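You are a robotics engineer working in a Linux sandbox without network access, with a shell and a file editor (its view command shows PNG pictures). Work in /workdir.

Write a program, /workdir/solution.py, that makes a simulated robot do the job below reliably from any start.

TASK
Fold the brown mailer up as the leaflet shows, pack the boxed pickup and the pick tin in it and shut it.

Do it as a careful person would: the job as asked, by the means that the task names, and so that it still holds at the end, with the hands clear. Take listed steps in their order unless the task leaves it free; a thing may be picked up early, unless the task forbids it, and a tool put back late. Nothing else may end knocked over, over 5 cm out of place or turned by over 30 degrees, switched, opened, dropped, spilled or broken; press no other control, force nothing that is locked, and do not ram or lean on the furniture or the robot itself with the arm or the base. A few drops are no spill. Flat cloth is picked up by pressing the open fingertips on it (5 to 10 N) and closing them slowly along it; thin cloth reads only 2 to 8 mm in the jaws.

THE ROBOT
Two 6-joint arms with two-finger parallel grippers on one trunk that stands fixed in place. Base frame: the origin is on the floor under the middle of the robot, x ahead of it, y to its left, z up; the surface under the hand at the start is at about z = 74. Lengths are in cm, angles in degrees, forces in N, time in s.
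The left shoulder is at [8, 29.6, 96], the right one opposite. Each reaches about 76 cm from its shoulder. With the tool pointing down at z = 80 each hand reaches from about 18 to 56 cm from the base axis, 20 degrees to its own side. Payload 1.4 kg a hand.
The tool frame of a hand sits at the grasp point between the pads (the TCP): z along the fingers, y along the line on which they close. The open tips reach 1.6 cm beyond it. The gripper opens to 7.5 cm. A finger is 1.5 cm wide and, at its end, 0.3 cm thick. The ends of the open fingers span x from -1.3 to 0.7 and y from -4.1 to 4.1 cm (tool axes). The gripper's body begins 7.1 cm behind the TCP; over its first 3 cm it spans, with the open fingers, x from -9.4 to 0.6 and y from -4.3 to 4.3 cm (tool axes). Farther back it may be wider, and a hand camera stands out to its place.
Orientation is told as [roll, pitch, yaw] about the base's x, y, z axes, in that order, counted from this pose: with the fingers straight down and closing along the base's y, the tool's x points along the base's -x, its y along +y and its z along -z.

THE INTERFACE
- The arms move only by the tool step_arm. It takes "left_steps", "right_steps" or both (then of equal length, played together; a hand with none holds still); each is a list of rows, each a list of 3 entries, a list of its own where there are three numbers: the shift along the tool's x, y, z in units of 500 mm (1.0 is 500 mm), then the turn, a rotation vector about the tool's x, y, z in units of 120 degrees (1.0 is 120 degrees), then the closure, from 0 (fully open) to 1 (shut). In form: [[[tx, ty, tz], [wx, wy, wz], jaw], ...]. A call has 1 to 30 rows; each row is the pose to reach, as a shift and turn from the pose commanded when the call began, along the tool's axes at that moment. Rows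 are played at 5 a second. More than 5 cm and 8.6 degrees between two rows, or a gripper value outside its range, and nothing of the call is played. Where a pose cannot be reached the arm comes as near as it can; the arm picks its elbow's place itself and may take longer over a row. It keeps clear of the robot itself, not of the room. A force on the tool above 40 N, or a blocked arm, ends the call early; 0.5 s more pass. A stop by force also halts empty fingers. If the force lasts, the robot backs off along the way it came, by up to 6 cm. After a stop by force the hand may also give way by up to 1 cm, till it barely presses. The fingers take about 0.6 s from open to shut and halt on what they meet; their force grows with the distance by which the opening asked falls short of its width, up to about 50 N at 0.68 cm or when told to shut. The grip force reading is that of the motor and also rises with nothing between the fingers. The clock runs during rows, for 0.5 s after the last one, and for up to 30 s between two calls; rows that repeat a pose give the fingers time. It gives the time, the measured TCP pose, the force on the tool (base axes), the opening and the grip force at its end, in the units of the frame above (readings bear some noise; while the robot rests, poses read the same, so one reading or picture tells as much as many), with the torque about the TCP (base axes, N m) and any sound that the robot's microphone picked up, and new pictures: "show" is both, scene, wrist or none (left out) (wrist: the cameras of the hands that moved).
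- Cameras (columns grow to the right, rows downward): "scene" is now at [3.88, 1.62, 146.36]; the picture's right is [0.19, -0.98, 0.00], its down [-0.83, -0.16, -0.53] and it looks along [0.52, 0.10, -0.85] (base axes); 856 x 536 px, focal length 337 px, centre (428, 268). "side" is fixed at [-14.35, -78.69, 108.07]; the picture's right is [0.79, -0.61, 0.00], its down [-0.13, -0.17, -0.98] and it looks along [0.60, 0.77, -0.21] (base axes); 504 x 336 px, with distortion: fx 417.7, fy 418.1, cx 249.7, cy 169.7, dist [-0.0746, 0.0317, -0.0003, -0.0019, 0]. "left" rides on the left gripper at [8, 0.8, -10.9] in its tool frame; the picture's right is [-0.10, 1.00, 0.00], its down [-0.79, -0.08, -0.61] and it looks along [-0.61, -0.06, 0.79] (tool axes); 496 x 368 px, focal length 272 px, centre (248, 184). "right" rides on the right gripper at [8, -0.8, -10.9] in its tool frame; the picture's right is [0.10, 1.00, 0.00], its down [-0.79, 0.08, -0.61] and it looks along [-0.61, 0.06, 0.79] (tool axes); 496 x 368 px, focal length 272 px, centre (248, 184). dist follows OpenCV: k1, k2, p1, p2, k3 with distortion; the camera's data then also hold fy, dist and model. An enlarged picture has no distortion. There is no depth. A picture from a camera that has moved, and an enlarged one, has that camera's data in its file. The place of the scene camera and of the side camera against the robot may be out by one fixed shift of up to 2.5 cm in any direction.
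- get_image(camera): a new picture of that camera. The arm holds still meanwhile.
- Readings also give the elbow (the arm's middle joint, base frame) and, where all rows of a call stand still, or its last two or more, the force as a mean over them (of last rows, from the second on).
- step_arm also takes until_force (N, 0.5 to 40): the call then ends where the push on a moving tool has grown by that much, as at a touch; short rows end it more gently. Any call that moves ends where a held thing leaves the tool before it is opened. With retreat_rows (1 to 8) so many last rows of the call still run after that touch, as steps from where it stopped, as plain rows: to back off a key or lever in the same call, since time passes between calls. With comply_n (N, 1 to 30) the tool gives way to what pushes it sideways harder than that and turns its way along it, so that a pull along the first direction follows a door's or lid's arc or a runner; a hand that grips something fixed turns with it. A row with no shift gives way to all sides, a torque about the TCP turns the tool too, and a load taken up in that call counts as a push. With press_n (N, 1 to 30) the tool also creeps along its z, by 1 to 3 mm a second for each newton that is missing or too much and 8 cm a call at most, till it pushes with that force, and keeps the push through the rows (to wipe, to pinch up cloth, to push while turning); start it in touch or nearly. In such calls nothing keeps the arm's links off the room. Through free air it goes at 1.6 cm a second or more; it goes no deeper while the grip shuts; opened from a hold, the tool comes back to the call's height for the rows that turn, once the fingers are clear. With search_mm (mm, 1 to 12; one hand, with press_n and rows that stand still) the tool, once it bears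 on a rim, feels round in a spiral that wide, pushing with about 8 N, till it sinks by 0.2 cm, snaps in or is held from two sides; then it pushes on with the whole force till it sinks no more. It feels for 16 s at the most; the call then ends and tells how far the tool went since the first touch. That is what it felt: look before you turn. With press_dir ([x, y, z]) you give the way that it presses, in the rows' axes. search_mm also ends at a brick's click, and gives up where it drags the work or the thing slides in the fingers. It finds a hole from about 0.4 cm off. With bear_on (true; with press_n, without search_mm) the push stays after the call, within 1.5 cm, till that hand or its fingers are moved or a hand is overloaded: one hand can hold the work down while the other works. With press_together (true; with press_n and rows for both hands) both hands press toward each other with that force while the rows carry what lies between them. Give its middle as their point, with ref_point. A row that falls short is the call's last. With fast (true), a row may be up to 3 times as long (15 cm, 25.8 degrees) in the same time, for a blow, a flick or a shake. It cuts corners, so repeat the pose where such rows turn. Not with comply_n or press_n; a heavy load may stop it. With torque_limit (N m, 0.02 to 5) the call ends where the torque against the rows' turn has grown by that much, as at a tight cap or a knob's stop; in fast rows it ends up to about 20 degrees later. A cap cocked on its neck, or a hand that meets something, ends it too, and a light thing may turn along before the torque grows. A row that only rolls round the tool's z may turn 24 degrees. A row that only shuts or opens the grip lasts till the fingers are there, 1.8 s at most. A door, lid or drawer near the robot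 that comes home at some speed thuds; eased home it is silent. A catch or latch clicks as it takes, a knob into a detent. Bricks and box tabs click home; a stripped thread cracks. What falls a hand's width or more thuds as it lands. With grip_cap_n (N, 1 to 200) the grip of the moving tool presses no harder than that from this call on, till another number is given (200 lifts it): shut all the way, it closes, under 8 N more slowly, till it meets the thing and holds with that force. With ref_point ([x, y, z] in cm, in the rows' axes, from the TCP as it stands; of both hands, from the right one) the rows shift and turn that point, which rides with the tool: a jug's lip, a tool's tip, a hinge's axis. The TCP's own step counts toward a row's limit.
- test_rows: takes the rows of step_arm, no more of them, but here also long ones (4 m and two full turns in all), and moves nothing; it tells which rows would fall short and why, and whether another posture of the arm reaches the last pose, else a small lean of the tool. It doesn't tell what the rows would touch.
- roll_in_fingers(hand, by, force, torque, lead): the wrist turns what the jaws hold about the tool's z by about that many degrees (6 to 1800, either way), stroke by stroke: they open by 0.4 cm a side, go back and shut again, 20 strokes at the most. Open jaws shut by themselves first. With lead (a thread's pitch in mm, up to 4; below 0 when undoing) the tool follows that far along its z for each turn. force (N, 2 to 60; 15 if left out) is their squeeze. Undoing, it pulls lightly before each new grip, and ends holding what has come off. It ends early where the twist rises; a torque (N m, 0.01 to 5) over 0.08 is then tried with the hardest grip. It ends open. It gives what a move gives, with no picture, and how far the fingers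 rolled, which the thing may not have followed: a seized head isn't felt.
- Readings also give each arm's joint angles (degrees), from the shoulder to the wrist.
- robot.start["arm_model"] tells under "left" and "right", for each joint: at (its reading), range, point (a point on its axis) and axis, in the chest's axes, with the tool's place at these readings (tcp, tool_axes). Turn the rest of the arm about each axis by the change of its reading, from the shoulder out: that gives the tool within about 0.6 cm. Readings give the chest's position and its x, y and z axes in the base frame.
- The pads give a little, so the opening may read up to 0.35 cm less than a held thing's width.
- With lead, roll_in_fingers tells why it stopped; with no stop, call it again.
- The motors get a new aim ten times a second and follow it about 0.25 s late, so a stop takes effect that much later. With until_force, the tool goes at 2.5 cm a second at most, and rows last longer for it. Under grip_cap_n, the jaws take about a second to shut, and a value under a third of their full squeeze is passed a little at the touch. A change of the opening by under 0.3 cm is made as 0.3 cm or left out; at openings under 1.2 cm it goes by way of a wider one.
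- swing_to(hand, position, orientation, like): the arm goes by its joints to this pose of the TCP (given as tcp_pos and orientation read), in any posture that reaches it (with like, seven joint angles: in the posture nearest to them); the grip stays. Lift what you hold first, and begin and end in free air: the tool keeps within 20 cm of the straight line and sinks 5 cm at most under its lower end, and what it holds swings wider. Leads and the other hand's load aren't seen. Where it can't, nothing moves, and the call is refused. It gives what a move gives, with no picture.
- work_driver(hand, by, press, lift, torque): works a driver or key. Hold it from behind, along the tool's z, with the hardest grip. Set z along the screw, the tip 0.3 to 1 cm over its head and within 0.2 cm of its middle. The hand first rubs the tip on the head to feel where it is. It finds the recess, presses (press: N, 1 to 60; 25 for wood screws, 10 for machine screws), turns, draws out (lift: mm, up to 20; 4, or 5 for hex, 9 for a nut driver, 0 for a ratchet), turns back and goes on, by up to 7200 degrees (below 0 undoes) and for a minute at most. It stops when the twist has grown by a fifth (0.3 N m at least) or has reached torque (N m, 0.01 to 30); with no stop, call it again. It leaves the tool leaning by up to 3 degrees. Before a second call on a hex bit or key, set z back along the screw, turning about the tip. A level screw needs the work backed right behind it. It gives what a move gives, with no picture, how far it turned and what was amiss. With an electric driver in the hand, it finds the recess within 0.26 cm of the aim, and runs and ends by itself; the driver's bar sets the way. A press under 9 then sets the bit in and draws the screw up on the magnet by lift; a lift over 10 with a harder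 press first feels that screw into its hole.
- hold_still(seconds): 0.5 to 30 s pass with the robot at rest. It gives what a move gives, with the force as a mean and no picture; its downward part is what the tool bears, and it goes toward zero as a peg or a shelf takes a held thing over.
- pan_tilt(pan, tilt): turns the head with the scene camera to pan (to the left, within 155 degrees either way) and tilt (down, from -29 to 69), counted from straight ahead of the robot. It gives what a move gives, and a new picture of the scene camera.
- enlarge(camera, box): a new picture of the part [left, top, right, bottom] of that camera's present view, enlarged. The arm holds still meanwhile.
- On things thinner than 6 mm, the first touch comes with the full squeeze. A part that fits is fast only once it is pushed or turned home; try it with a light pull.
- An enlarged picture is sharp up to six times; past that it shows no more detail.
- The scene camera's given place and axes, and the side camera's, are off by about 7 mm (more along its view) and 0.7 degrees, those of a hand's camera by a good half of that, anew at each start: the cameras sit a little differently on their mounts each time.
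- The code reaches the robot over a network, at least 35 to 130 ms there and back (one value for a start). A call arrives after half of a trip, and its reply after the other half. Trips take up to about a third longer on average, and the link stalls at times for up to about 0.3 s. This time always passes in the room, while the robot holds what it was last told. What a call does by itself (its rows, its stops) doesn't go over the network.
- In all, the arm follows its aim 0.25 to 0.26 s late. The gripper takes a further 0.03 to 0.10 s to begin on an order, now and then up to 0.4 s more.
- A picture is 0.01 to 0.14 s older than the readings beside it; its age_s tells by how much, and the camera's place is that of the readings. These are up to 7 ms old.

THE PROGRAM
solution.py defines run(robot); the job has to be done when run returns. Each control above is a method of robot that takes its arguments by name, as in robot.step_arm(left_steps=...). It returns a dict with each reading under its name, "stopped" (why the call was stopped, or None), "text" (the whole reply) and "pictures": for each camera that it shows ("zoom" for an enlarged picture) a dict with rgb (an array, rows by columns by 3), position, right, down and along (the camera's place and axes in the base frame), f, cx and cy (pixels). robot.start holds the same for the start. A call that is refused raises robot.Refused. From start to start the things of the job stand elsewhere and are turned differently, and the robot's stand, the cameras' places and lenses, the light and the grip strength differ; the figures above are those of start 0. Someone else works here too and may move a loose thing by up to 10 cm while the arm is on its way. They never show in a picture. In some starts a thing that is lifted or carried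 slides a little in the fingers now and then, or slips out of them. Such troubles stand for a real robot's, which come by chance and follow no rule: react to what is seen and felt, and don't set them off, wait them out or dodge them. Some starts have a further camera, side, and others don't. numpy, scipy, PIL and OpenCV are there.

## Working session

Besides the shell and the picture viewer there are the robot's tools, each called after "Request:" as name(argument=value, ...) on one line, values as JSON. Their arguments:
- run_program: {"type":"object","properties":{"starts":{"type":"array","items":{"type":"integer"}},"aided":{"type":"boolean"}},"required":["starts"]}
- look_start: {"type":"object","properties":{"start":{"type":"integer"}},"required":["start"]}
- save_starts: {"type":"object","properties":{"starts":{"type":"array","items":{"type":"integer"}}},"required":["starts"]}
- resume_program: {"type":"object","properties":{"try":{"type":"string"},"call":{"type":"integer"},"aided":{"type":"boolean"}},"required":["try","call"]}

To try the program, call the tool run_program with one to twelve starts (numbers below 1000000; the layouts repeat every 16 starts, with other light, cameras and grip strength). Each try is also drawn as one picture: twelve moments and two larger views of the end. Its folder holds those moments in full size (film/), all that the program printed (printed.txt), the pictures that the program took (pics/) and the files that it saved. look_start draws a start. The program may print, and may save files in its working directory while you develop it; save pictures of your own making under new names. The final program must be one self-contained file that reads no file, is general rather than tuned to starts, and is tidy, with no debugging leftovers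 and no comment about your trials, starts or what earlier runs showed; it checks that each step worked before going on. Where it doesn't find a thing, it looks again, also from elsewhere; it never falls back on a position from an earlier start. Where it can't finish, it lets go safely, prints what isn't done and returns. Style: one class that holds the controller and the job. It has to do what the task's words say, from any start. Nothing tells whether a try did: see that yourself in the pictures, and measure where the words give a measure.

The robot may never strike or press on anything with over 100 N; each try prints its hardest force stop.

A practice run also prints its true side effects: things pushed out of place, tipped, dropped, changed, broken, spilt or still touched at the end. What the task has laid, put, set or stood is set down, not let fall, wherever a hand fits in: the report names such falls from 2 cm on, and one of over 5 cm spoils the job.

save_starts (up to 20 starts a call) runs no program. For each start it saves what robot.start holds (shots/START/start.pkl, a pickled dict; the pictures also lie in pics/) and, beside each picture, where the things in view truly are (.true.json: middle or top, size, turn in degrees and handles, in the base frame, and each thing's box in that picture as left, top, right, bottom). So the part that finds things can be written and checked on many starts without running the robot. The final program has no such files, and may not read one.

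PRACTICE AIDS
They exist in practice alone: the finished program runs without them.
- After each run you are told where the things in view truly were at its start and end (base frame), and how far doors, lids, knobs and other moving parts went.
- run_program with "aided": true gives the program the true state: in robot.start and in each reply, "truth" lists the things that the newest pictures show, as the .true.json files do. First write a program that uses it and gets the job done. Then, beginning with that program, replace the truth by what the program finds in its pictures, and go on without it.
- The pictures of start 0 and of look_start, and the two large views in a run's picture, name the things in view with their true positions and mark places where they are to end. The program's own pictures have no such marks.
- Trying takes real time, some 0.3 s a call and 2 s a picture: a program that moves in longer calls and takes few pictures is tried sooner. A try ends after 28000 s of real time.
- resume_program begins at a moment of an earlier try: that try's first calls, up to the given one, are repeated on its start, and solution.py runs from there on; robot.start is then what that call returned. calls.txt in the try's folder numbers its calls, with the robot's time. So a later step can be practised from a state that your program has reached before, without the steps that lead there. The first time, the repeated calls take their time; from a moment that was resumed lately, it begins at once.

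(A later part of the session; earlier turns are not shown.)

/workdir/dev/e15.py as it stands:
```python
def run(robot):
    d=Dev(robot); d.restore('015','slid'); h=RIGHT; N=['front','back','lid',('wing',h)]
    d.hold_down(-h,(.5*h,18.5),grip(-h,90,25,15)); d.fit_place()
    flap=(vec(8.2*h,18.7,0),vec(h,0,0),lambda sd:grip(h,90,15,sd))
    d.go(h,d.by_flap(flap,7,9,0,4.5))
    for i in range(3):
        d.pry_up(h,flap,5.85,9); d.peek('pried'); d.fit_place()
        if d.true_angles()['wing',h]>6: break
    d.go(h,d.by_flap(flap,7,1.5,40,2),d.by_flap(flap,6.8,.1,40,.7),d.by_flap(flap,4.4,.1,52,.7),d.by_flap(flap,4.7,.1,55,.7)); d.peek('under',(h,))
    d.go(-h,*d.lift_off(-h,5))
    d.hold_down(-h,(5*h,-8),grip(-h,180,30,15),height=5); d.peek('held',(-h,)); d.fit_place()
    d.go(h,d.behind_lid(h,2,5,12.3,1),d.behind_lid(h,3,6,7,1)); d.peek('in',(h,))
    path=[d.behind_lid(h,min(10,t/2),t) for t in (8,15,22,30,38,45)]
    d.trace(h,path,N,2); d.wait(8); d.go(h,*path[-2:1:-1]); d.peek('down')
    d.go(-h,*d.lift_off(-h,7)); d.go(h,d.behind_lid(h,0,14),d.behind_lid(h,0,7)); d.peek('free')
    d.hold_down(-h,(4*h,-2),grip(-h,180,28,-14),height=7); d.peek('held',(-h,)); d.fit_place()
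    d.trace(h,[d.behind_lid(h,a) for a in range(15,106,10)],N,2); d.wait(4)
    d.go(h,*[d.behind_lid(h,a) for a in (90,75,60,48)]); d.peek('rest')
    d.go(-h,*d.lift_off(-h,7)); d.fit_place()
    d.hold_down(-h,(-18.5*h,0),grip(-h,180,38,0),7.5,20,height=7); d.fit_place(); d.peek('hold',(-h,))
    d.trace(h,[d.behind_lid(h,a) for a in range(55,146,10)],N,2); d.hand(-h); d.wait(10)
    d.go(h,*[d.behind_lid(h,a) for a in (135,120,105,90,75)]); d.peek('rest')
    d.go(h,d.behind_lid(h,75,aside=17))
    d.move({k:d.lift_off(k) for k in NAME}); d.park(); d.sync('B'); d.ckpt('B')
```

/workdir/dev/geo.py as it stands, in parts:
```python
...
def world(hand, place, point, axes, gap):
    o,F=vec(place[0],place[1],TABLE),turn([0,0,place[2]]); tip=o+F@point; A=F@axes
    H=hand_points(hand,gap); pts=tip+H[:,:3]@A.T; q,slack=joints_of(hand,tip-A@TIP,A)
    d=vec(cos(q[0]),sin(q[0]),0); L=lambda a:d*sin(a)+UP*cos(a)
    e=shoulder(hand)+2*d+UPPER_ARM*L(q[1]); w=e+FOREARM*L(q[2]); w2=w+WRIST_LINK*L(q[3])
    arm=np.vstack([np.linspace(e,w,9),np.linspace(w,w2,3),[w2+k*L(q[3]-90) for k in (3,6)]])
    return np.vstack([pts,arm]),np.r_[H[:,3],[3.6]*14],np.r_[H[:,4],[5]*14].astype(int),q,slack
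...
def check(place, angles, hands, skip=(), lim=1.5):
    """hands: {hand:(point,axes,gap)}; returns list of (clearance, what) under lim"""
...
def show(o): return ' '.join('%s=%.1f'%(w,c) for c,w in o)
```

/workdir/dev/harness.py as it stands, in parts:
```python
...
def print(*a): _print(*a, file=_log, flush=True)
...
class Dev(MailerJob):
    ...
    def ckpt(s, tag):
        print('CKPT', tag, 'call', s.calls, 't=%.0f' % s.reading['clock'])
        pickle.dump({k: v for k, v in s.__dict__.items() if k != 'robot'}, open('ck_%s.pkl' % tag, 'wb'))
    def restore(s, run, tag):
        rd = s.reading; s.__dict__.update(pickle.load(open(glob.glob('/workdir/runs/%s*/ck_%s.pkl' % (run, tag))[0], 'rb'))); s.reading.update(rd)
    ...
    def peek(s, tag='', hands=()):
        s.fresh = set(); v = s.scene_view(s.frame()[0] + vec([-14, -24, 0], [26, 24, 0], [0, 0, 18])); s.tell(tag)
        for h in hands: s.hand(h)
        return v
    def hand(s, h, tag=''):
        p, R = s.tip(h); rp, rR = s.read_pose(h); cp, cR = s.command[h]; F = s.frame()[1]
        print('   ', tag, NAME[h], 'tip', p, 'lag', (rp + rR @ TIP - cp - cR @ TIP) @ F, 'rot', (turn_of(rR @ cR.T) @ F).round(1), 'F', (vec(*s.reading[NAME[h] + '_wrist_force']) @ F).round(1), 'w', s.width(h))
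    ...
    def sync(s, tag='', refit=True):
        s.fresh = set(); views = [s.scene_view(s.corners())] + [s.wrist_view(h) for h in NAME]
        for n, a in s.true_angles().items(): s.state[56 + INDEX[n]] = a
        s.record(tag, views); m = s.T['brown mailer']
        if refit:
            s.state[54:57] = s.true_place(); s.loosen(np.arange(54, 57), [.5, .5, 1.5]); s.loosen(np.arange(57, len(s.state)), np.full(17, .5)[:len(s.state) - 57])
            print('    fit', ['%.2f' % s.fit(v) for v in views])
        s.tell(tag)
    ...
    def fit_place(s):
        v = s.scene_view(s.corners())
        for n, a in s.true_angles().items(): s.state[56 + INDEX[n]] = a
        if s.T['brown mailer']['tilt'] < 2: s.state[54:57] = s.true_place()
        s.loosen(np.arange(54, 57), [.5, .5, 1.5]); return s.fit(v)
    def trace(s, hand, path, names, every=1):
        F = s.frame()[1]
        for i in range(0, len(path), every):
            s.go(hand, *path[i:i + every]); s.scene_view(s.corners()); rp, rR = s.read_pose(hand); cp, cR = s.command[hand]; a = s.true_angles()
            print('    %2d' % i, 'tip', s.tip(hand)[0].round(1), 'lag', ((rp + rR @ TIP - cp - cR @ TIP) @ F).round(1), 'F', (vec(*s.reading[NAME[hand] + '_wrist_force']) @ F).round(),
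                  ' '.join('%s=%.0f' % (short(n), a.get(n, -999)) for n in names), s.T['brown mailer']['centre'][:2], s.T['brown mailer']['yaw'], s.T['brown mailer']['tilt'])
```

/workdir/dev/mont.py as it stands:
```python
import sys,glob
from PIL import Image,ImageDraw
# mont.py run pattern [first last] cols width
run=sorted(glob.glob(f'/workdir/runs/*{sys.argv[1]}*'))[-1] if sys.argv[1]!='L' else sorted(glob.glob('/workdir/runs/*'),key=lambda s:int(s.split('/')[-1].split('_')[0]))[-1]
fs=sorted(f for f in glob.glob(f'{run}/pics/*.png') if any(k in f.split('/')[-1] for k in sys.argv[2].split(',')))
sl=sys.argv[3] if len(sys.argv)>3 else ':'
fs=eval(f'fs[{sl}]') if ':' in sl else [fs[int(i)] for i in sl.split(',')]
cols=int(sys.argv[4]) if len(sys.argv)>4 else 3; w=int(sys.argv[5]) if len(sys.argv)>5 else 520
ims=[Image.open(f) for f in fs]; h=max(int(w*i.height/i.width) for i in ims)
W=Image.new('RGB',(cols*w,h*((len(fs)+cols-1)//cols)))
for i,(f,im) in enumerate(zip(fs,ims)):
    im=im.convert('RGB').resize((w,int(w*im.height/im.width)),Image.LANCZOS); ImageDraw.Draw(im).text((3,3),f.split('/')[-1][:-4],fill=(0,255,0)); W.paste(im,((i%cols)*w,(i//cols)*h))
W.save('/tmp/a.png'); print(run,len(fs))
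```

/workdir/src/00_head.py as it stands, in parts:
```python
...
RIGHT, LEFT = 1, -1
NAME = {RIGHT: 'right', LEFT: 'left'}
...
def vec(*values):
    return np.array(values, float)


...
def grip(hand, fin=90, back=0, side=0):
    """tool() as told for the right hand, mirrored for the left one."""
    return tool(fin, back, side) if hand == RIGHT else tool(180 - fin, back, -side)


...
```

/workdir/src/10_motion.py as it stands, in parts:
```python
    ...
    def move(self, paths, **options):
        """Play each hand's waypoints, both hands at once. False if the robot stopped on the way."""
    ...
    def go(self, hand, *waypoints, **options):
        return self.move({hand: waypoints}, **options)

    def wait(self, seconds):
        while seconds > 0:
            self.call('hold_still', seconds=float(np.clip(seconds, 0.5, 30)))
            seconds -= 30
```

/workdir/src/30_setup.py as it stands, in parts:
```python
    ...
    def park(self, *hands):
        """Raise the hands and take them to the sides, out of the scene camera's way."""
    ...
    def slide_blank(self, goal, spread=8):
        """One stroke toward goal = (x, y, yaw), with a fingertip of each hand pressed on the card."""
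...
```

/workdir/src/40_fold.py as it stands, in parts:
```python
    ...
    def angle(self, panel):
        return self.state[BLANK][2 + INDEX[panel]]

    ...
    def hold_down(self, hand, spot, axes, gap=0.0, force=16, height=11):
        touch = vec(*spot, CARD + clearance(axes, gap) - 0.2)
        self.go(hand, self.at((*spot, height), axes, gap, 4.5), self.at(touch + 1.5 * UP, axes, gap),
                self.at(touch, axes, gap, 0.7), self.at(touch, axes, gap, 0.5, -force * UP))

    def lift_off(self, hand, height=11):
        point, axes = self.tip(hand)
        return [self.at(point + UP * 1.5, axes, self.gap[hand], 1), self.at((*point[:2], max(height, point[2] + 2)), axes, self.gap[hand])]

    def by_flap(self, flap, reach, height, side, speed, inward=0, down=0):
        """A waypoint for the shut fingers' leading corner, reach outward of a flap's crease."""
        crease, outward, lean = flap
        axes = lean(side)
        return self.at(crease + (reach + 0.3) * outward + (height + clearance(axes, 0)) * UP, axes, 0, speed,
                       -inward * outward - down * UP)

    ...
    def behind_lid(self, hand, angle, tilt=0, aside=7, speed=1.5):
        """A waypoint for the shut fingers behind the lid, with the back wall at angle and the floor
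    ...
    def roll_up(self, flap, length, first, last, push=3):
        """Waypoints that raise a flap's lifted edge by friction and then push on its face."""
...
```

View /tmp/a.png

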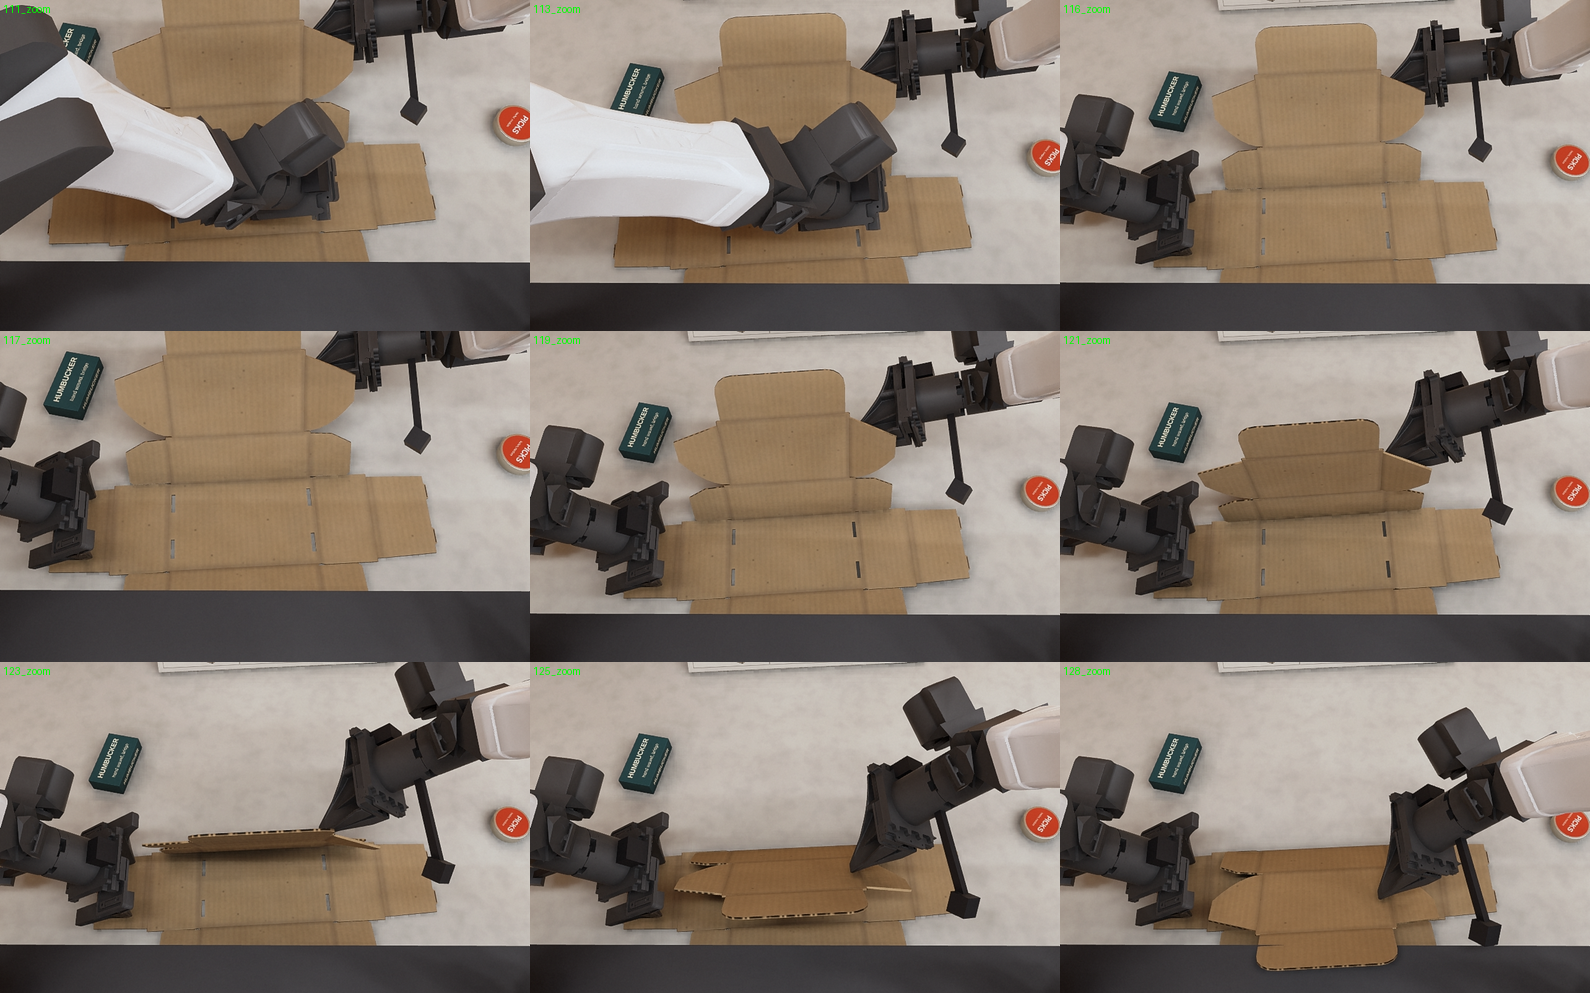

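```bash
cd /workdir
cat > dev/e16.py <<'E'
def run(robot):
    d=Dev(robot); d.restore('032','B'); h=RIGHT; N=['front','back',('front ear',h),('front ear',-h)]
    d.slide_blank(vec(39,0,-90),12); d.park(); d.sync('slid'); d.ckpt('slid')
    d.hold_down(-h,(-18.5*h,0),grip(-h,180,38,0),7.5,20); d.fit_place(); d.peek('hold',(-h,))
    flap=(vec(-3*h,-5.64,0),vec(0,-1,0),lambda sd:grip(h,180,30,-sd))
    path=d.roll_up(flap,6.81,d.angle('front')+3,148)
    d.go(h,d.by_flap(flap,8.3,9,12,4.5),d.by_flap(flap,8.3,1.3,12,1.5)); d.peek('by',(h,))
    d.trace(h,path,N,1); d.hand(-h); d.wait(10); d.go(h,*path[-2:5:-1]); d.peek('rest')
    d.move({k:d.lift_off(k) for k in NAME}); d.park(); d.sync('front'); d.ckpt('front')
E
dev/mk e16
```

```text
(no output)
```

Request:
resume_program(try="032_start13", call=112, aided=true)

```text
start 13: the program ran to its end; ended at 212 s after 48 calls; force stops 0; side effects: none; picture: runs/033_start13/film.png
truly, at the start (base frame, cm): brown mailer middle [35.2, -3.3, 74.1], turned -79.0 degrees; boxed pickup middle [46.8, 24.4, 75.3], turned -12.0 degrees; brown mailer inside top [35.6, -3.2, 74.3], turned -79.0 degrees; pick tin middle [36.5, -35.6, 74.8], turned 139.0 degrees; brown mailer left outer wall middle [32.9, 9.3, 74.1], turned to -0.0 degrees (shut 90.0, open 0.0); brown mailer left wall top middle [32.2, 13.0, 74.1], turned to 0.0 degrees (shut 90.0, open 0.0); brown mailer left front ear middle [24.3, 6.4, 74.1], turned to -0.0 degrees (shut 90.0, open 0.0); brown mailer left inner wall middle [31.5, 16.6, 74.1], turned to 0.0 degrees (shut 90.0, open 0.0); brown mailer left back ear middle [41.9, 9.6, 74.1], turned to 0.0 degrees (shut 90.0, open 0.0); brown mailer front wall middle [26.3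, -5.0, 74.1], turned to 0.0 degrees (shut 90.0, open 0.0); brown mailer back wall middle [44.2, -1.6, 74.1], turned to -0.0 degrees (shut 90.0, open 0.0); brown mailer right wall top middle [38.3, -19.6, 74.1], turned to 0.0 degrees (shut 90.0, open 0.0); brown mailer right inner wall middle [38.9, -23.3, 74.1], turned to 0.0 degrees (shut 90.0, open 0.0); brown mailer right front ear middle [28.5, -16.3, 74.1], turned to -0.0 degrees (shut 90.0, open 0.0); brown mailer right outer wall middle [37.6, -15.9, 74.1], turned to -0.0 degrees (shut 90.0, open 0.0); brown mailer left lid wing middle [51.0, 10.6, 74.1], turned to 0.0 degrees (shut 90.0, open 0.0)
truly, at the end (base frame, cm): brown mailer middle [41.9, 1.8, 74.1], turned -74.0 degrees; boxed pickup middle [46.8, 24.4, 75.3], turned -12.0 degrees; brown mailer inside top [42.3, 1.9, 74.3], turned -74.0 degrees; pick tin middle [36.5, -35.6, 74.8], turned 139.0 degrees; brown mailer left inner wall middle [36.4, 21.4, 74.1], turned to 0.2 degrees (shut 90.0, open 0.0); brown mailer left wall top middle [37.4, 17.8, 74.2], turned to -0.2 degrees (shut 90.0, open 0.0); brown mailer left lid wing middle [47.1, 14.5, 86.2], turned to 0.0 degrees (shut 90.0, open 0.0); brown mailer left outer wall middle [38.4, 14.2, 74.2], turned to 0.0 degrees (shut 90.0, open 0.0); brown mailer left back ear middle [45.0, 14.7, 77.4], turned to -1.1 degrees (shut 90.0, open 0.0); brown mailer left front ear middle [30.9, 10.7, 76.3], turned to 1.1 degrees (shut 90.0, open 0.0); brown mailer right front ear middle [37.2, -11.5, 76.3], turned to 0.0 degrees (shut 90.0, open 0.0); brown mailer right inner wall middle [47.4, -17.7, 74.2], turned to -0.4 degrees (shut 90.0, open 0.0); brown mailer right wall top middle [46.4, -14.1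, 74.2], turned to -0.3 degrees (shut 90.0, open 0.0); brown mailer right outer wall middle [45.4, -10.5, 74.2], turned to 0.3 degrees (shut 90.0, open 0.0); brown mailer right lid wing middle [52.3, -6.3, 86.4], turned to 15.8 degrees (shut 90.0, open 0.0); brown mailer tuck flap middle [51.9, 4.7, 94.6], turned to -1.1 degrees (shut 90.0, open 0.0)
truly, parts that move: brown mailer left outer wall turns from 90 (shut) to 0 (open) degrees: -0 at the start, -1.8 to 2.4 on the way, 0 at the end; brown mailer left wall top turns from 90 (shut) to 0 (open) degrees: 0 at the start, -0.4 to 0.4 on the way, -0.2 at the end; brown mailer left front ear turns from 90 (shut) to 0 (open) degrees: -0 at the start, -0 to 1.5 on the way, 1.1 at the end; brown mailer left inner wall turns from 90 (shut) to 0 (open) degrees: 0 at the start, 0 to 1 on the way, 0.2 at the end; brown mailer left back ear turns from 90 (shut) to 0 (open) degrees: 0 at the start, -13.3 to 0 on the way, -1.1 at the end; brown mailer front wall turns from 90 (shut) to 0 (open) degrees: 0 at the start, 0 to 72 on the way, 40.6 at the end; brown mailer back wall turns from 90 (shut) to 0 (open) degrees: -0 at the start, -0 to 106.6 on the way, 76.8 at the end; brown mailer right wall top turns from 90 (shut) to 0 (open) degrees: 0 at the start, -0.3 to 0.2 on the way, -0.3 at the end
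```

```bash
cd /workdir; dev/l; python3 dev/mont.py L zoom 3:21:2 3 530
```

```text
== runs/033_start13
    fit ['0.47', '0.55', '0.48']
slid       t=166 [37.0, 0.2, 74.2] -89.0 0 front?=25 back?=83 tuck?=-1 Rbe=-1 Rw=16 Lfe=1 Lbe=-1
CKPT slid call 119 t=166
hold       t=172 [37.0, 0.2, 74.2] -89.0 0 front=24 back=77 tuck=-1 Rbe?=-1 Rw?=16 Lfe=1 Lbe=-1
     left tip [-18.79  -0.24   0.26] lag [1.72 0.81 1.28] rot [ 1.2 -6.   0.2] F [-1.8 -0.8 25.1] w 7.49
by         t=177 [37.0, 0.2, 74.2] -89.0 0 front=24 back=77 tuck?=-1 Rbe?=-1 Rw?=16 Lfe=1 Lbe=-1
     right tip [ -3.03 -14.35   1.79] lag [-0.03 -0.11  0.14] rot [-0.4  0.1 -0.1] F [ 0.8 -1.   1.9] w 0.0
     0 tip [ -3.8 -11.8   2.1] lag [ 0.5 -1.1 -0.3] F [ 2. -4.  4.] front=23 back=77 Rfe=0 Lfe=1 [37.0, 0.2] -89.0 0
     1 tip [ -3.7 -11.5   2.6] lag [ 0.4 -1.3 -0.7] F [-1. -4. -2.] front=28 back=77 Rfe=0 Lfe=1 [37.1, 0.2] -88.0 0
     2 tip [ -3.7 -11.1   3.2] lag [ 0.4 -1.6 -0.9] F [-1. -5.  0.] front=33 back=77 Rfe=0 Lfe=1 [37.2, 0.2] -88.0 0
     3 tip [ -3.6 -10.4   3.6] lag [ 0.5 -1.8 -1.1] F [ 0. -6.  0.] front=38 back=77 Rfe=0 Lfe=1 [37.4, 0.2] -88.0 0
     4 tip [-3.4 -9.3  4.2] lag [ 0.5 -1.6 -1.1] F [-1. -5.  1.] front=46 back=77 Rfe=0 Lfe=1 [38.1, 0.3] -86.0 0
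     5 tip [-3.3 -8.   4.8] lag [ 0.4 -1.3 -1. ] F [-1. -3. -1.] front=53 back=77 Rfe=0 Lfe=1 [38.7, 0.4] -85.0 0
     6 tip [-3.1 -7.   5.2] lag [ 0.2 -1.1 -0.8] F [-1. -3. -3.] front=58 back=77 Rfe=0 Lfe=1 [39.3, 0.5] -83.0 0
     7 tip [-3.1 -6.2  5.5] lag [-0.  -1.  -0.6] F [ 0. -3.  0.] front=64 back=77 Rfe=0 Lfe=1 [39.6, 0.6] -82.0 0
     8 tip [-2.9 -5.3  5.4] lag [ 0.  -1.  -0.6] F [-1. -3. -0.] front=67 back=77 Rfe=0 Lfe=1 [39.9, 0.8] -81.0 0
     9 tip [-2.7 -4.7  5.1] lag [ 0.2 -1.1 -0.7] F [ 2. -5.  1.] front=68 back=77 Rfe=0 Lfe=1 [40.3, 0.9] -80.0 0
    10 tip [-2.6 -4.   4.5] lag [ 0.2 -1.1 -0.7] F [ 2. -6.  0.] front=69 back=77 Rfe=0 Lfe=1 [40.9, 1.1] -78.0 0
    11 tip [-2.5 -3.3  4. ] lag [ 0.3 -1.1 -0.7] F [ 2. -5.  1.] front=69 back=77 Rfe=0 Lfe=1 [41.3, 1.3] -77.0 0
    12 tip [-2.4 -2.8  3.4] lag [ 0.3 -1.1 -0.6] F [ 1. -5.  2.] front=70 back=77 Rfe=0 Lfe=1 [41.7, 1.5] -76.0 0
    13 tip [-2.4 -2.1  2.8] lag [ 0.2 -0.9 -0.5] F [ 2. -5.  3.] front=72 back=77 Rfe=0 Lfe=1 [42.0, 1.6] -75.0 0
     left tip [-18.65   0.04   0.26] lag [1.88 1.1  1.26] rot [ 1.4 -6.3  1.2] F [ 0.1  2.1 19.9] w 7.49
rest       t=206 [42.1, 1.7, 74.2] -74.0 0 front=41 back=77 tuck?=-1 Rbe=-1 Rw?=16 Lfe=1 Lbe=-1
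    fit ['0.76', '0.68', '0.58']
front      t=212 [41.9, 1.8, 74.1] -74.0 0 front?=41 back?=77 tuck=-1 Rbe?=-1 Rw=16 Lfe=1 Lbe=-1
CKPT front call 160 t=212
/workdir/runs/033_start13 9
```

View /tmp/a.png

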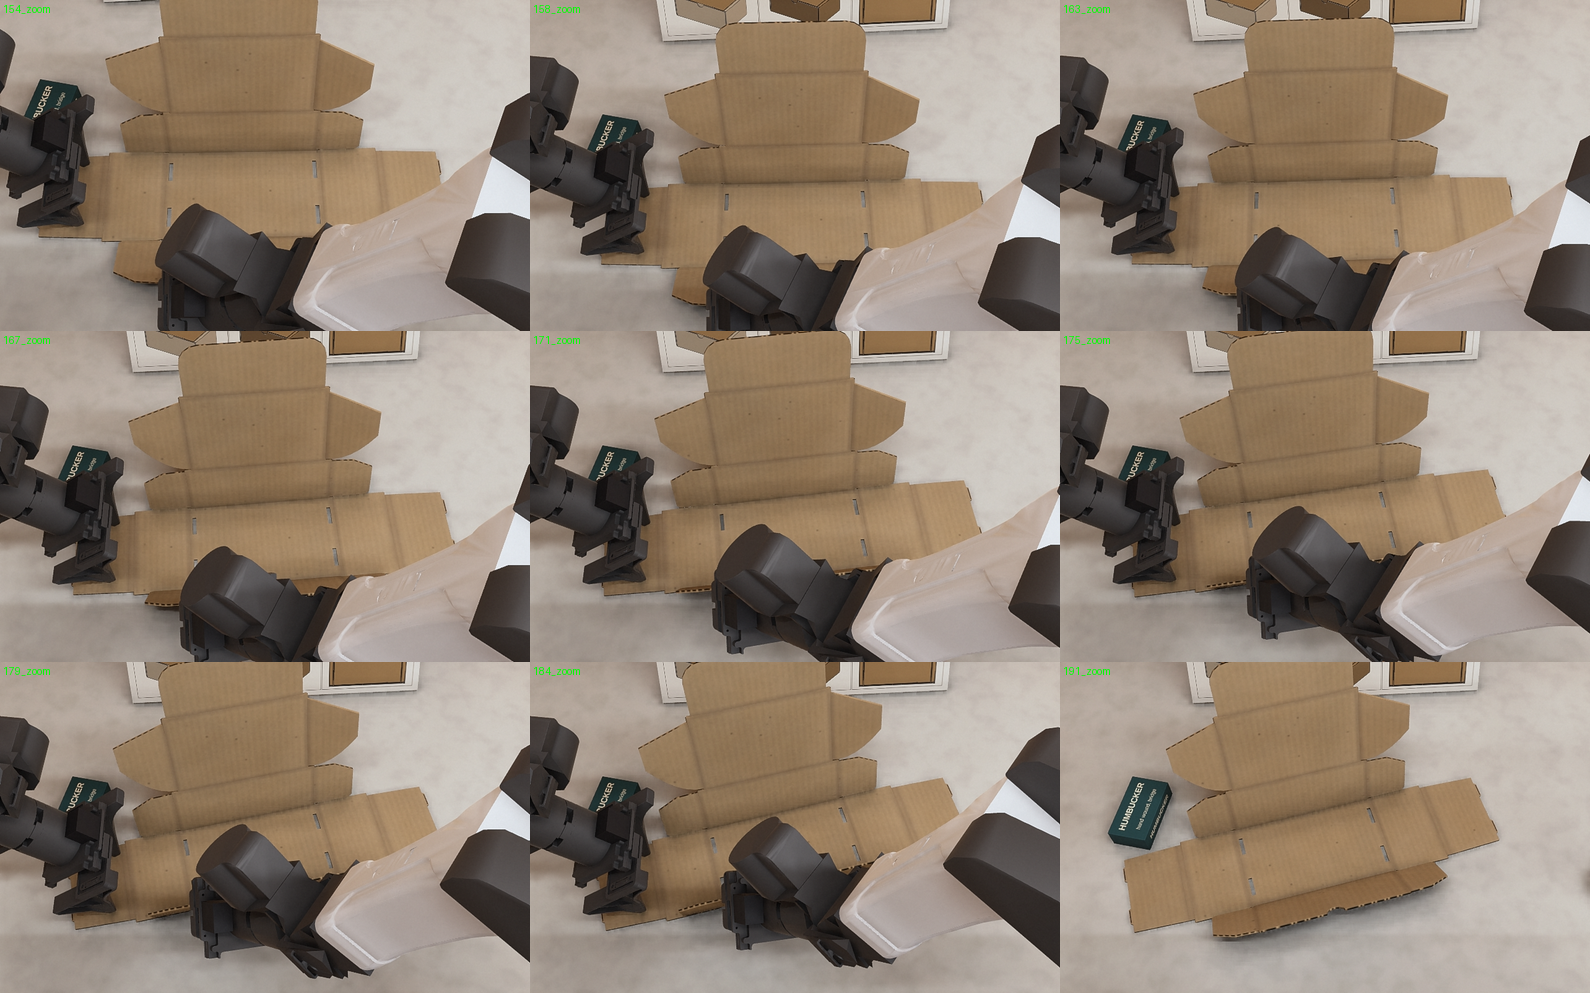

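```bash
cd /workdir; cat > dev/g6.py <<'E'
exec(open('/workdir/dev/geo.py').read())
src=open('/workdir/src/40_fold.py').read()
class J:
    def at(s,p,a,g=0,*k): return (np.array(p,float),a,g)
exec('class K(J):\n'+src); k=K(); h=RIGHT
for x,y,yaw in ((33,0,-90),(35.5,0,-90),(37,0,-90),(35.5,-4,-85),(35.5,4,-95)):
    print(x,y,yaw,[int(world(h,(x,y,yaw),*k.behind_lid(h,a,t,s))[4]) for a,t,s in ((40,0,17),(40,0,7),(50,0,17),(50,0,7),(60,0,7),(80,0,7),(110,0,7),(145,0,7),(75,0,18))])
for x in (35.5,):
  for hx,px,hb,pb,hs in ((-2,2,38,30,0),(-2,2,45,40,0),(-1,1,45,45,0),(-2,2,45,45,5)):
    print(x,hx,px,hb,pb,hs)
    flap=(vec(px*h,-5.64,0),vec(0,-1,0),lambda sd:grip(h,180,pb,-sd)); path=k.roll_up(flap,6.81,28,148)
    for i in (0,3,6,9,11,13):
        a=np.linspace(28,148,14)[i]
        print('  ',int(a),show(check((x,0,-90),{'back':84,'lid':0,('wing',h):16,'front':a},{h:path[i],-h:(vec(hx,2,.4),grip(-h,180,hb,hs),0)},[(h,'front')],1.5)))
E
python3 dev/g6.py
```

```text
33 0 -90 [9, 15, 12, 16, 19, 28, 45, 46, 23]
35.5 0 -90 [9, 14, 12, 16, 19, 28, 44, 52, 23]
37 0 -90 [9, 14, 12, 16, 19, 28, 44, 53, 23]
35.5 -4 -85 [-20, 10, -8, 12, 16, 25, 43, 52, 9]
35.5 4 -95 [12, 21, 13, 22, 25, 33, 48, 51, 23]
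35.5 -2 2 38 30 0
   28 L:tuck/arm=-2.7 L:lid/arm=-1.6 L:Lw/arm=-0.6 R:deck/wrist=-0.4 L:back/body=-0.1 L:Lbe/body=1.0
   55 L:tuck/arm=-2.7 L:lid/arm=-1.6 L:Lw/arm=-0.6 L:back/body=-0.1 R:deck/body=0.0 L:Lbe/body=1.0
   83 L:tuck/arm=-2.7 L:lid/arm=-1.6 L:Lw/arm=-0.6 L:back/body=-0.1 L:Lbe/body=1.0 R:deck/body=1.3
   111 L:tuck/arm=-2.7 L:lid/arm=-1.6 L:Lw/arm=-0.6 L:back/body=-0.1 L:front/body=0.8 L:Lbe/body=1.0 L:Lfe/body=1.5
   129 L:tuck/arm=-2.7 L:lid/arm=-1.6 L:Lw/arm=-0.6 L:back/body=-0.1 L:Lbe/body=1.0 L:front/finger=1.0
   148 L:tuck/arm=-2.7 L:lid/arm=-1.6 L:Lw/arm=-0.6 L:back/body=-0.1 L:front/finger=0.2 hands:body/body=0.8 L:Lbe/body=1.0
35.5 -2 2 45 40 0
   28 L:tuck/arm=-2.0 L:lid/arm=-2.0 L:Lw/arm=-1.5 R:deck/wrist=-0.4 L:back/body=-0.1 L:Lbe/body=-0.0 L:table/camera=1.0
   55 L:tuck/arm=-2.0 L:lid/arm=-2.0 L:Lw/arm=-1.5 L:back/body=-0.1 L:Lbe/body=-0.0 R:deck/body=0.0 L:table/camera=1.0
   83 L:tuck/arm=-2.0 L:lid/arm=-2.0 L:Lw/arm=-1.5 L:back/body=-0.1 L:Lbe/body=-0.0 L:table/camera=1.0 R:deck/body=1.2
   111 L:tuck/arm=-2.0 L:lid/arm=-2.0 L:Lw/arm=-1.5 L:back/body=-0.1 L:Lbe/body=-0.0 L:front/body=0.8 L:Lfe/body=0.9 L:table/camera=1.0
   129 L:tuck/arm=-2.0 L:lid/arm=-2.0 L:Lw/arm=-1.5 L:back/body=-0.1 L:Lbe/body=-0.0 L:front/body=0.6 L:Lfe/body=0.9 L:table/camera=1.0
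   148 L:tuck/arm=-2.0 L:lid/arm=-2.0 L:Lw/arm=-1.5 L:back/body=-0.1 L:front/finger=-0.0 L:Lbe/body=-0.0 L:table/camera=1.0
35.5 -1 1 45 45 0
   28 L:tuck/arm=-2.6 L:lid/arm=-2.1 L:Lw/arm=-1.5 R:deck/wrist=-0.4 L:back/body=-0.1 L:Lbe/body=0.6 L:table/camera=1.0 R:Rfe/camera=1.0
   55 L:tuck/arm=-2.6 L:lid/arm=-2.1 L:Lw/arm=-1.5 L:back/body=-0.1 R:deck/body=0.0 L:Lbe/body=0.6 L:table/camera=1.0 R:Rfe/camera=1.2
   83 L:tuck/arm=-2.6 L:lid/arm=-2.1 L:Lw/arm=-1.5 L:back/body=-0.1 L:Lbe/body=0.6 L:table/camera=1.0 R:deck/body=1.3
   111 L:tuck/arm=-2.6 L:lid/arm=-2.1 L:Lw/arm=-1.5 L:back/body=-0.1 L:Lbe/body=0.6 L:front/body=0.8 L:table/camera=1.0 L:Lfe/body=1.2
   129 L:tuck/arm=-2.6 L:lid/arm=-2.1 L:Lw/arm=-1.5 L:back/body=-0.1 L:Lbe/body=0.6 L:front/body=0.6 L:table/camera=1.0
   148 L:tuck/arm=-2.6 L:lid/arm=-2.1 L:Lw/arm=-1.5 L:back/body=-0.1 L:front/finger=-0.0 L:Lbe/body=0.6 L:table/camera=1.0 hands:finger/body=1.5
35.5 -2 2 45 45 5
   28 L:lid/arm=-2.4 L:tuck/arm=-2.2 L:Lw/arm=-1.9 R:deck/wrist=-0.4 L:back/body=0.4 L:Lbe/body=0.4 L:table/camera=0.9 R:Rfe/camera=1.5
   55 L:lid/arm=-2.4 L:tuck/arm=-2.2 L:Lw/arm=-1.9 R:deck/body=0.0 L:back/body=0.4 L:Lbe/body=0.4 L:table/camera=0.9
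   83 L:lid/arm=-2.4 L:tuck/arm=-2.2 L:Lw/arm=-1.9 L:back/body=0.4 L:Lbe/body=0.4 L:table/camera=0.9 R:deck/body=1.3
   111 L:lid/arm=-2.4 L:tuck/arm=-2.2 L:Lw/arm=-1.9 L:back/body=0.4 L:Lbe/body=0.4 L:table/camera=0.9 L:front/body=1.3 L:Lfe/body=1.4
   129 L:lid/arm=-2.4 L:tuck/arm=-2.2 L:Lw/arm=-1.9 L:back/body=0.4 L:Lbe/body=0.4 L:table/camera=0.9 L:front/body=1.0 L:Lfe/body=1.2
   148 L:lid/arm=-2.4 L:tuck/arm=-2.2 L:Lw/arm=-1.9 L:front/finger=0.3 L:back/body=0.4 L:Lbe/body=0.4 L:table/camera=0.9
```

```bash
cd /workdir; cat > dev/g6.py <<'E'
exec(open('/workdir/dev/geo.py').read())
src=open('/workdir/src/40_fold.py').read()
class J:
    def at(s,p,a,g=0,*k): return (np.array(p,float),a,g)
exec('class K(J):\n'+src); k=K(); h=RIGHT
for x in (37,):
  for hx,hy,px,hb,pb,hs in ((-2,3,2,38,30,0),(-1,3.5,1,38,35,0),(0,3.5,1,38,35,0)):
    print(x,hx,px,hb,pb,hs)
    flap=(vec(px*h,-5.64,0),vec(0,-1,0),lambda sd:grip(h,180,pb,-sd)); path=k.roll_up(flap,6.81,28,152)
    for i in (0,6,11,13):
        a=np.linspace(28,152,14)[i]
        print('  ',int(a),show(check((x,0,-90),{'back':57,'lid':0,('wing',h):16,'front':a},{h:path[i],-h:(vec(hx,hy,.4),grip(-h,180,hb,hs),0)},[(h,'front')],2)))
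E
python3 dev/g6.py; ls runs/032_start13; grep -n "" runs/032_start13/calls.txt | sed -n 78,100p | cut -c1-100
```

```text
37 -2 2 38 30 0
   28 R:deck/body=0.7
   85 
   132 L:front/body=1.6
   152 L:front/finger=1.0 hands:body/body=1.3
37 -1 1 38 35 0
   28 R:deck/body=0.6 L:back/tip=1.6 L:lid/body=1.7 L:Lbe/camera=1.8
   85 L:back/tip=1.6 L:lid/body=1.7 L:Lbe/camera=1.8
   132 L:back/tip=1.6 L:front/body=1.6 L:lid/body=1.7 L:Lbe/camera=1.8
   152 hands:body/body=1.2 L:front/finger=1.5 L:back/tip=1.6 L:lid/body=1.7 L:Lbe/camera=1.8
37 0 1 38 35 0
   28 R:deck/body=0.6 L:back/tip=1.6 L:Lbe/camera=1.7 L:lid/body=1.7
   85 L:back/tip=1.6 L:Lbe/camera=1.7 L:lid/body=1.7
   132 L:back/tip=1.6 L:front/body=1.6 L:Lbe/camera=1.7 L:lid/body=1.7
   152 hands:body/body=0.8 L:front/finger=1.5 L:back/tip=1.6 L:Lbe/camera=1.7 L:lid/body=1.7
calls.txt
ck_B.pkl
film
film.png
log.txt
pics
printed.txt
rec_04.pkl
solution.py
78:78 106.0 s step_arm
79:79 106.1 s enlarge
80:80 107.5 s step_arm
81:81 107.6 s enlarge
82:82 109.0 s step_arm
83:83 109.0 s enlarge
84:84 110.5 s step_arm
85:85 110.5 s enlarge
86:86 115.1 s hold_still
87:87 117.9 s step_arm
88:88 117.9 s enlarge
89:89 120.0 s step_arm
90:90 120.0 s enlarge
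91:91 124.1 s step_arm
92:92 124.2 s enlarge
93:93 124.3 s enlarge
94:94 125.7 s step_arm
95:95 125.7 s enlarge
96:96 127.2 s step_arm
97:97 127.2 s enlarge
98:98 128.7 s step_arm
99:99 128.8 s enlarge
100:100 130.2 s step_arm
```

```bash
cd /workdir; python3 - <<'E'
s=open('dev/e15.py').read()
i=s.index("    d.go(-h,*d.lift_off(-h,7)); d.fit_place()\n    d.hold_down(-h,(-18.5")
s=s[:i].replace("d.trace(h,path,N,2); d.wait(8)","d.go(h,*path); d.wait(8)").replace("d.trace(h,[d.behind_lid(h,a) for a in range(15,106,10)],N,2)","d.go(h,*[d.behind_lid(h,a) for a in range(15,106,10)])")
s+='''    d.go(h,d.behind_lid(h,48,aside=17))
    d.move({k:d.lift_off(k) for k in NAME}); d.park(); d.sync('A')
    d.slide_blank(vec(39,0,-90),12); d.park(); d.sync('slid'); d.ckpt('slid')
    d.hold_down(-h,(-1*h,3),grip(-h,180,38,0),0,18); d.fit_place(); d.peek('hold',(-h,))
    flap=(vec(2*h,-5.64,0),vec(0,-1,0),lambda sd:grip(h,180,33,-sd))
    path=d.roll_up(flap,6.81,d.angle('front')+3,150)
    d.go(h,d.by_flap(flap,8.3,9,12,4.5),d.by_flap(flap,8.3,1.3,12,1.5)); d.peek('by',(h,))
    d.trace(h,path,['front','back'],2); d.hand(-h); d.wait(10); d.go(h,*path[-2:4:-1]); d.peek('rest')
    d.go(h,*d.lift_off(h)); d.go(-h,*d.lift_off(-h)); d.park(); d.sync('front'); d.ckpt('front')
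'''
open('dev/e17.py','w').write(s)
E
dev/mk e17
```

```text
(no output)
```

Request:
resume_program(try="015_start13", call=44, aided=true)

```text
start 13: the program ran to its end; ended at 146 s after 48 calls; force stops 0; side effects: spares box is still touched; picture: runs/034_start13/film.png
truly, at the start (base frame, cm): brown mailer middle [35.2, -3.3, 74.1], turned -79.0 degrees; boxed pickup middle [46.8, 24.4, 75.3], turned -12.0 degrees; brown mailer inside top [35.6, -3.2, 74.3], turned -79.0 degrees; pick tin middle [36.5, -35.6, 74.8], turned 139.0 degrees; brown mailer left outer wall middle [32.9, 9.3, 74.1], turned to -0.0 degrees (shut 90.0, open 0.0); brown mailer left wall top middle [32.2, 13.0, 74.1], turned to 0.0 degrees (shut 90.0, open 0.0); brown mailer left front ear middle [24.3, 6.4, 74.1], turned to -0.0 degrees (shut 90.0, open 0.0); brown mailer left inner wall middle [31.5, 16.6, 74.1], turned to 0.0 degrees (shut 90.0, open 0.0); brown mailer left back ear middle [41.9, 9.6, 74.1], turned to 0.0 degrees (shut 90.0, open 0.0); brown mailer front wall middle [26.3, -5.0, 74.1], turned to 0.0 degrees (shut 90.0, open 0.0); brown mailer back wall middle [44.2, -1.6, 74.1], turned to -0.0 degrees (shut 90.0, open 0.0); brown mailer right wall top middle [38.3, -19.6, 74.1], turned to 0.0 degrees (shut 90.0, open 0.0); brown mailer right inner wall middle [38.9, -23.3, 74.1], turned to 0.0 degrees (shut 90.0, open 0.0); brown mailer right front ear middle [28.5, -16.3, 74.1], turned to -0.0 degrees (shut 90.0, open 0.0); brown mailer right outer wall middle [37.6, -15.9, 74.1], turned to -0.0 degrees (shut 90.0, open 0.0); brown mailer left lid wing middle [51.0, 10.6, 74.1], turned to 0.0 degrees (shut 90.0, open 0.0)
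truly, at the end (base frame, cm): brown mailer middle [36.4, 0.1, 74.1], turned -89.0 degrees; boxed pickup middle [46.8, 24.4, 75.3], turned -12.0 degrees; brown mailer inside top [36.8, 0.1, 74.3], turned -89.0 degrees; pick tin middle [36.5, -35.6, 74.8], turned 139.0 degrees; brown mailer back wall middle [44.4, 0.3, 76.7], turned to 47.7 degrees (shut 90.0, open 0.0); brown mailer front wall middle [27.7, -0.1, 75.6], turned to 24.4 degrees (shut 90.0, open 0.0); brown mailer left back ear middle [44.1, 11.8, 76.6], turned to 0.0 degrees (shut 90.0, open 0.0); brown mailer right front ear middle [28.0, -11.6, 75.5], turned to 0.0 degrees (shut 90.0, open 0.0); brown mailer left outer wall middle [36.2, 12.9, 74.1], turned to 0.0 degrees (shut 90.0, open 0.0); brown mailer lid middle [50.4, 0.4, 83.3], turned to -0.1 degrees (shut 90.0, open 0.0); brown mailer right back ear middle [44.5, -11.3, 76.6], turned to 0.0 degrees (shut 90.0, open 0.0); brown mailer left wall top middle [36.1, 16.7, 74.2], turned to 0.3 degrees (shut 90.0, open 0.0); brown mailer left front ear middle [27.6, 11.4, 75.6], turned to 1.2 degrees (shut 90.0, open 0.0); brown mailer right outer wall middle [36.7, -12.7, 74.2], turned to 0.0 degrees (shut 90.0, open 0.0); brown mailer left lid wing middle [50.2, 11.1, 83.3], turned to 0.0 degrees (shut 90.0, open 0.0); brown mailer right lid wing middle [50.1, -10.3, 83.8], turned to 15.4 degrees (shut 90.0, open 0.0)
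truly, parts that move: brown mailer left outer wall turns from 90 (shut) to 0 (open) degrees: -0 at the start, -0 to 2.5 on the way, 0 at the end; brown mailer left wall top turns from 90 (shut) to 0 (open) degrees: 0 at the start, 0 to 0.3 on the way, 0.3 at the end; brown mailer left front ear turns from 90 (shut) to 0 (open) degrees: -0 at the start, -0 to 1.5 on the way, 1.2 at the end; brown mailer left inner wall turns from 90 (shut) to 0 (open) degrees: 0 at the start, 0 to 0.1 on the way, 0.1 at the end; brown mailer left back ear turns from 90 (shut) to 0 (open) degrees: 0 at the start, 0 to 0 on the way, 0 at the end; brown mailer front wall turns from 90 (shut) to 0 (open) degrees: 0 at the start, 0 to 47.1 on the way, 24.4 at the end; brown mailer back wall turns from 90 (shut) to 0 (open) degrees: -0 at the start, -0 to 103.3 on the way, 47.7 at the end; brown mailer right wall top turns from 90 (shut) to 0 (open) degrees: 0 at the start, 0 to 0.2 on the way, 0.2 at the end
```

```bash
cd /workdir; dev/l; python3 dev/mont.py L zoom -12::2 3 530
```

```text
== runs/034_start13
pried      t=65 [29.3, -0.8, 74.2] -86.0 0 Rw=11
under      t=68 [29.3, -0.8, 74.2] -86.0 0 Rw=12
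     right tip [13.49 18.78  0.38] lag [ 0.29  0.07 -0.05] rot [ 0.1 -0.7  0.1] F [0.3 0.5 1. ] w 0.0
held       t=76 [29.2, -0.7, 74.2] -85.0 0 Rw=12
     left tip [ 4.67 -8.02  0.33] lag [ 2.13 -0.15  1.47] rot [-1.7 -5.4  0.1] F [-1.2 -0.  21.4] w 0.0
in         t=78 [29.0, -0.6, 74.7] -84.0 6 front=6 back=3 Rw=32 Ro=1 Lo=1
     right tip [ 7.21 18.44  3.03] lag [ 0.21 -0.11 -0.23] rot [-0.4 -0.1 -0.1] F [ 2.  -1.8 -1.5] w 0.0
down       t=93 [28.2, -0.6, 77.0] -84.0 31 front=30 back=4 lid=2 Rw=20 Ro=3 Lo=2
free       t=97 [27.4, 0.3, 75.2] -87.0 9 front=25 back=2 lid=2 Rw=18 Lfe=1
held       t=102 [27.6, 0.3, 74.1] -86.0 0 front=25 back=10 lid=5 Rw=31 Lfe=1
     left tip [ 3.65 -2.11  0.23] lag [2.84 1.88 1.73] rot [ 4.7 -6.  -0.3] F [-2.8 -1.  22.9] w 0.0
rest       t=114 [27.6, 0.3, 74.1] -86.0 0 front=25 back=58 lid=2 tuck=-1 Rw=16 Lfe?=1
    fit ['0.66', '0.68', '0.63']
A          t=122 [27.4, 0.6, 74.1] -87.0 0 front?=25 back?=51 tuck?=-1 Rw=16 Lfe=1
    fit ['0.69', '0.69', '0.68']
slid       t=135 [36.4, 0.1, 74.2] -89.0 0 front?=25 back?=48 tuck?=-1 Rw=15 Lfe=1
CKPT slid call 87 t=135
hold       t=142 [36.4, 0.1, 74.1] -89.0 0 front=24 back=48 tuck?=-1 Rw=15 Lfe=1
     left tip [-1.41  2.69  0.15] lag [2.43 1.58 1.9 ] rot [ 3.1 -6.7 -0.9] F [-1.7 -1.6 23.1] w 0.0
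SHORT 91 right hand o(row 18: the arm would meet the robot's body; short by 0.3 cm and 0.0 degrees)
abort      t=146 [36.4, 0.1, 74.1] -89.0 0 front=24 back=48 tuck?=-1 Rw=15 Lfe=1
     right tip [  2.07 -14.33   2.04] lag [-35.37  -7.48 -17.63] rot [41.3 13.6 77.7] F [-0.2 -0.9  0.8] w 0.0
     left tip [-1.39  2.7   0.17] lag [2.45 1.59 1.92] rot [ 3.1 -6.8 -0.9] F [-2.  -1.  23.5] w 0.0
/workdir/runs/034_start13 6
```

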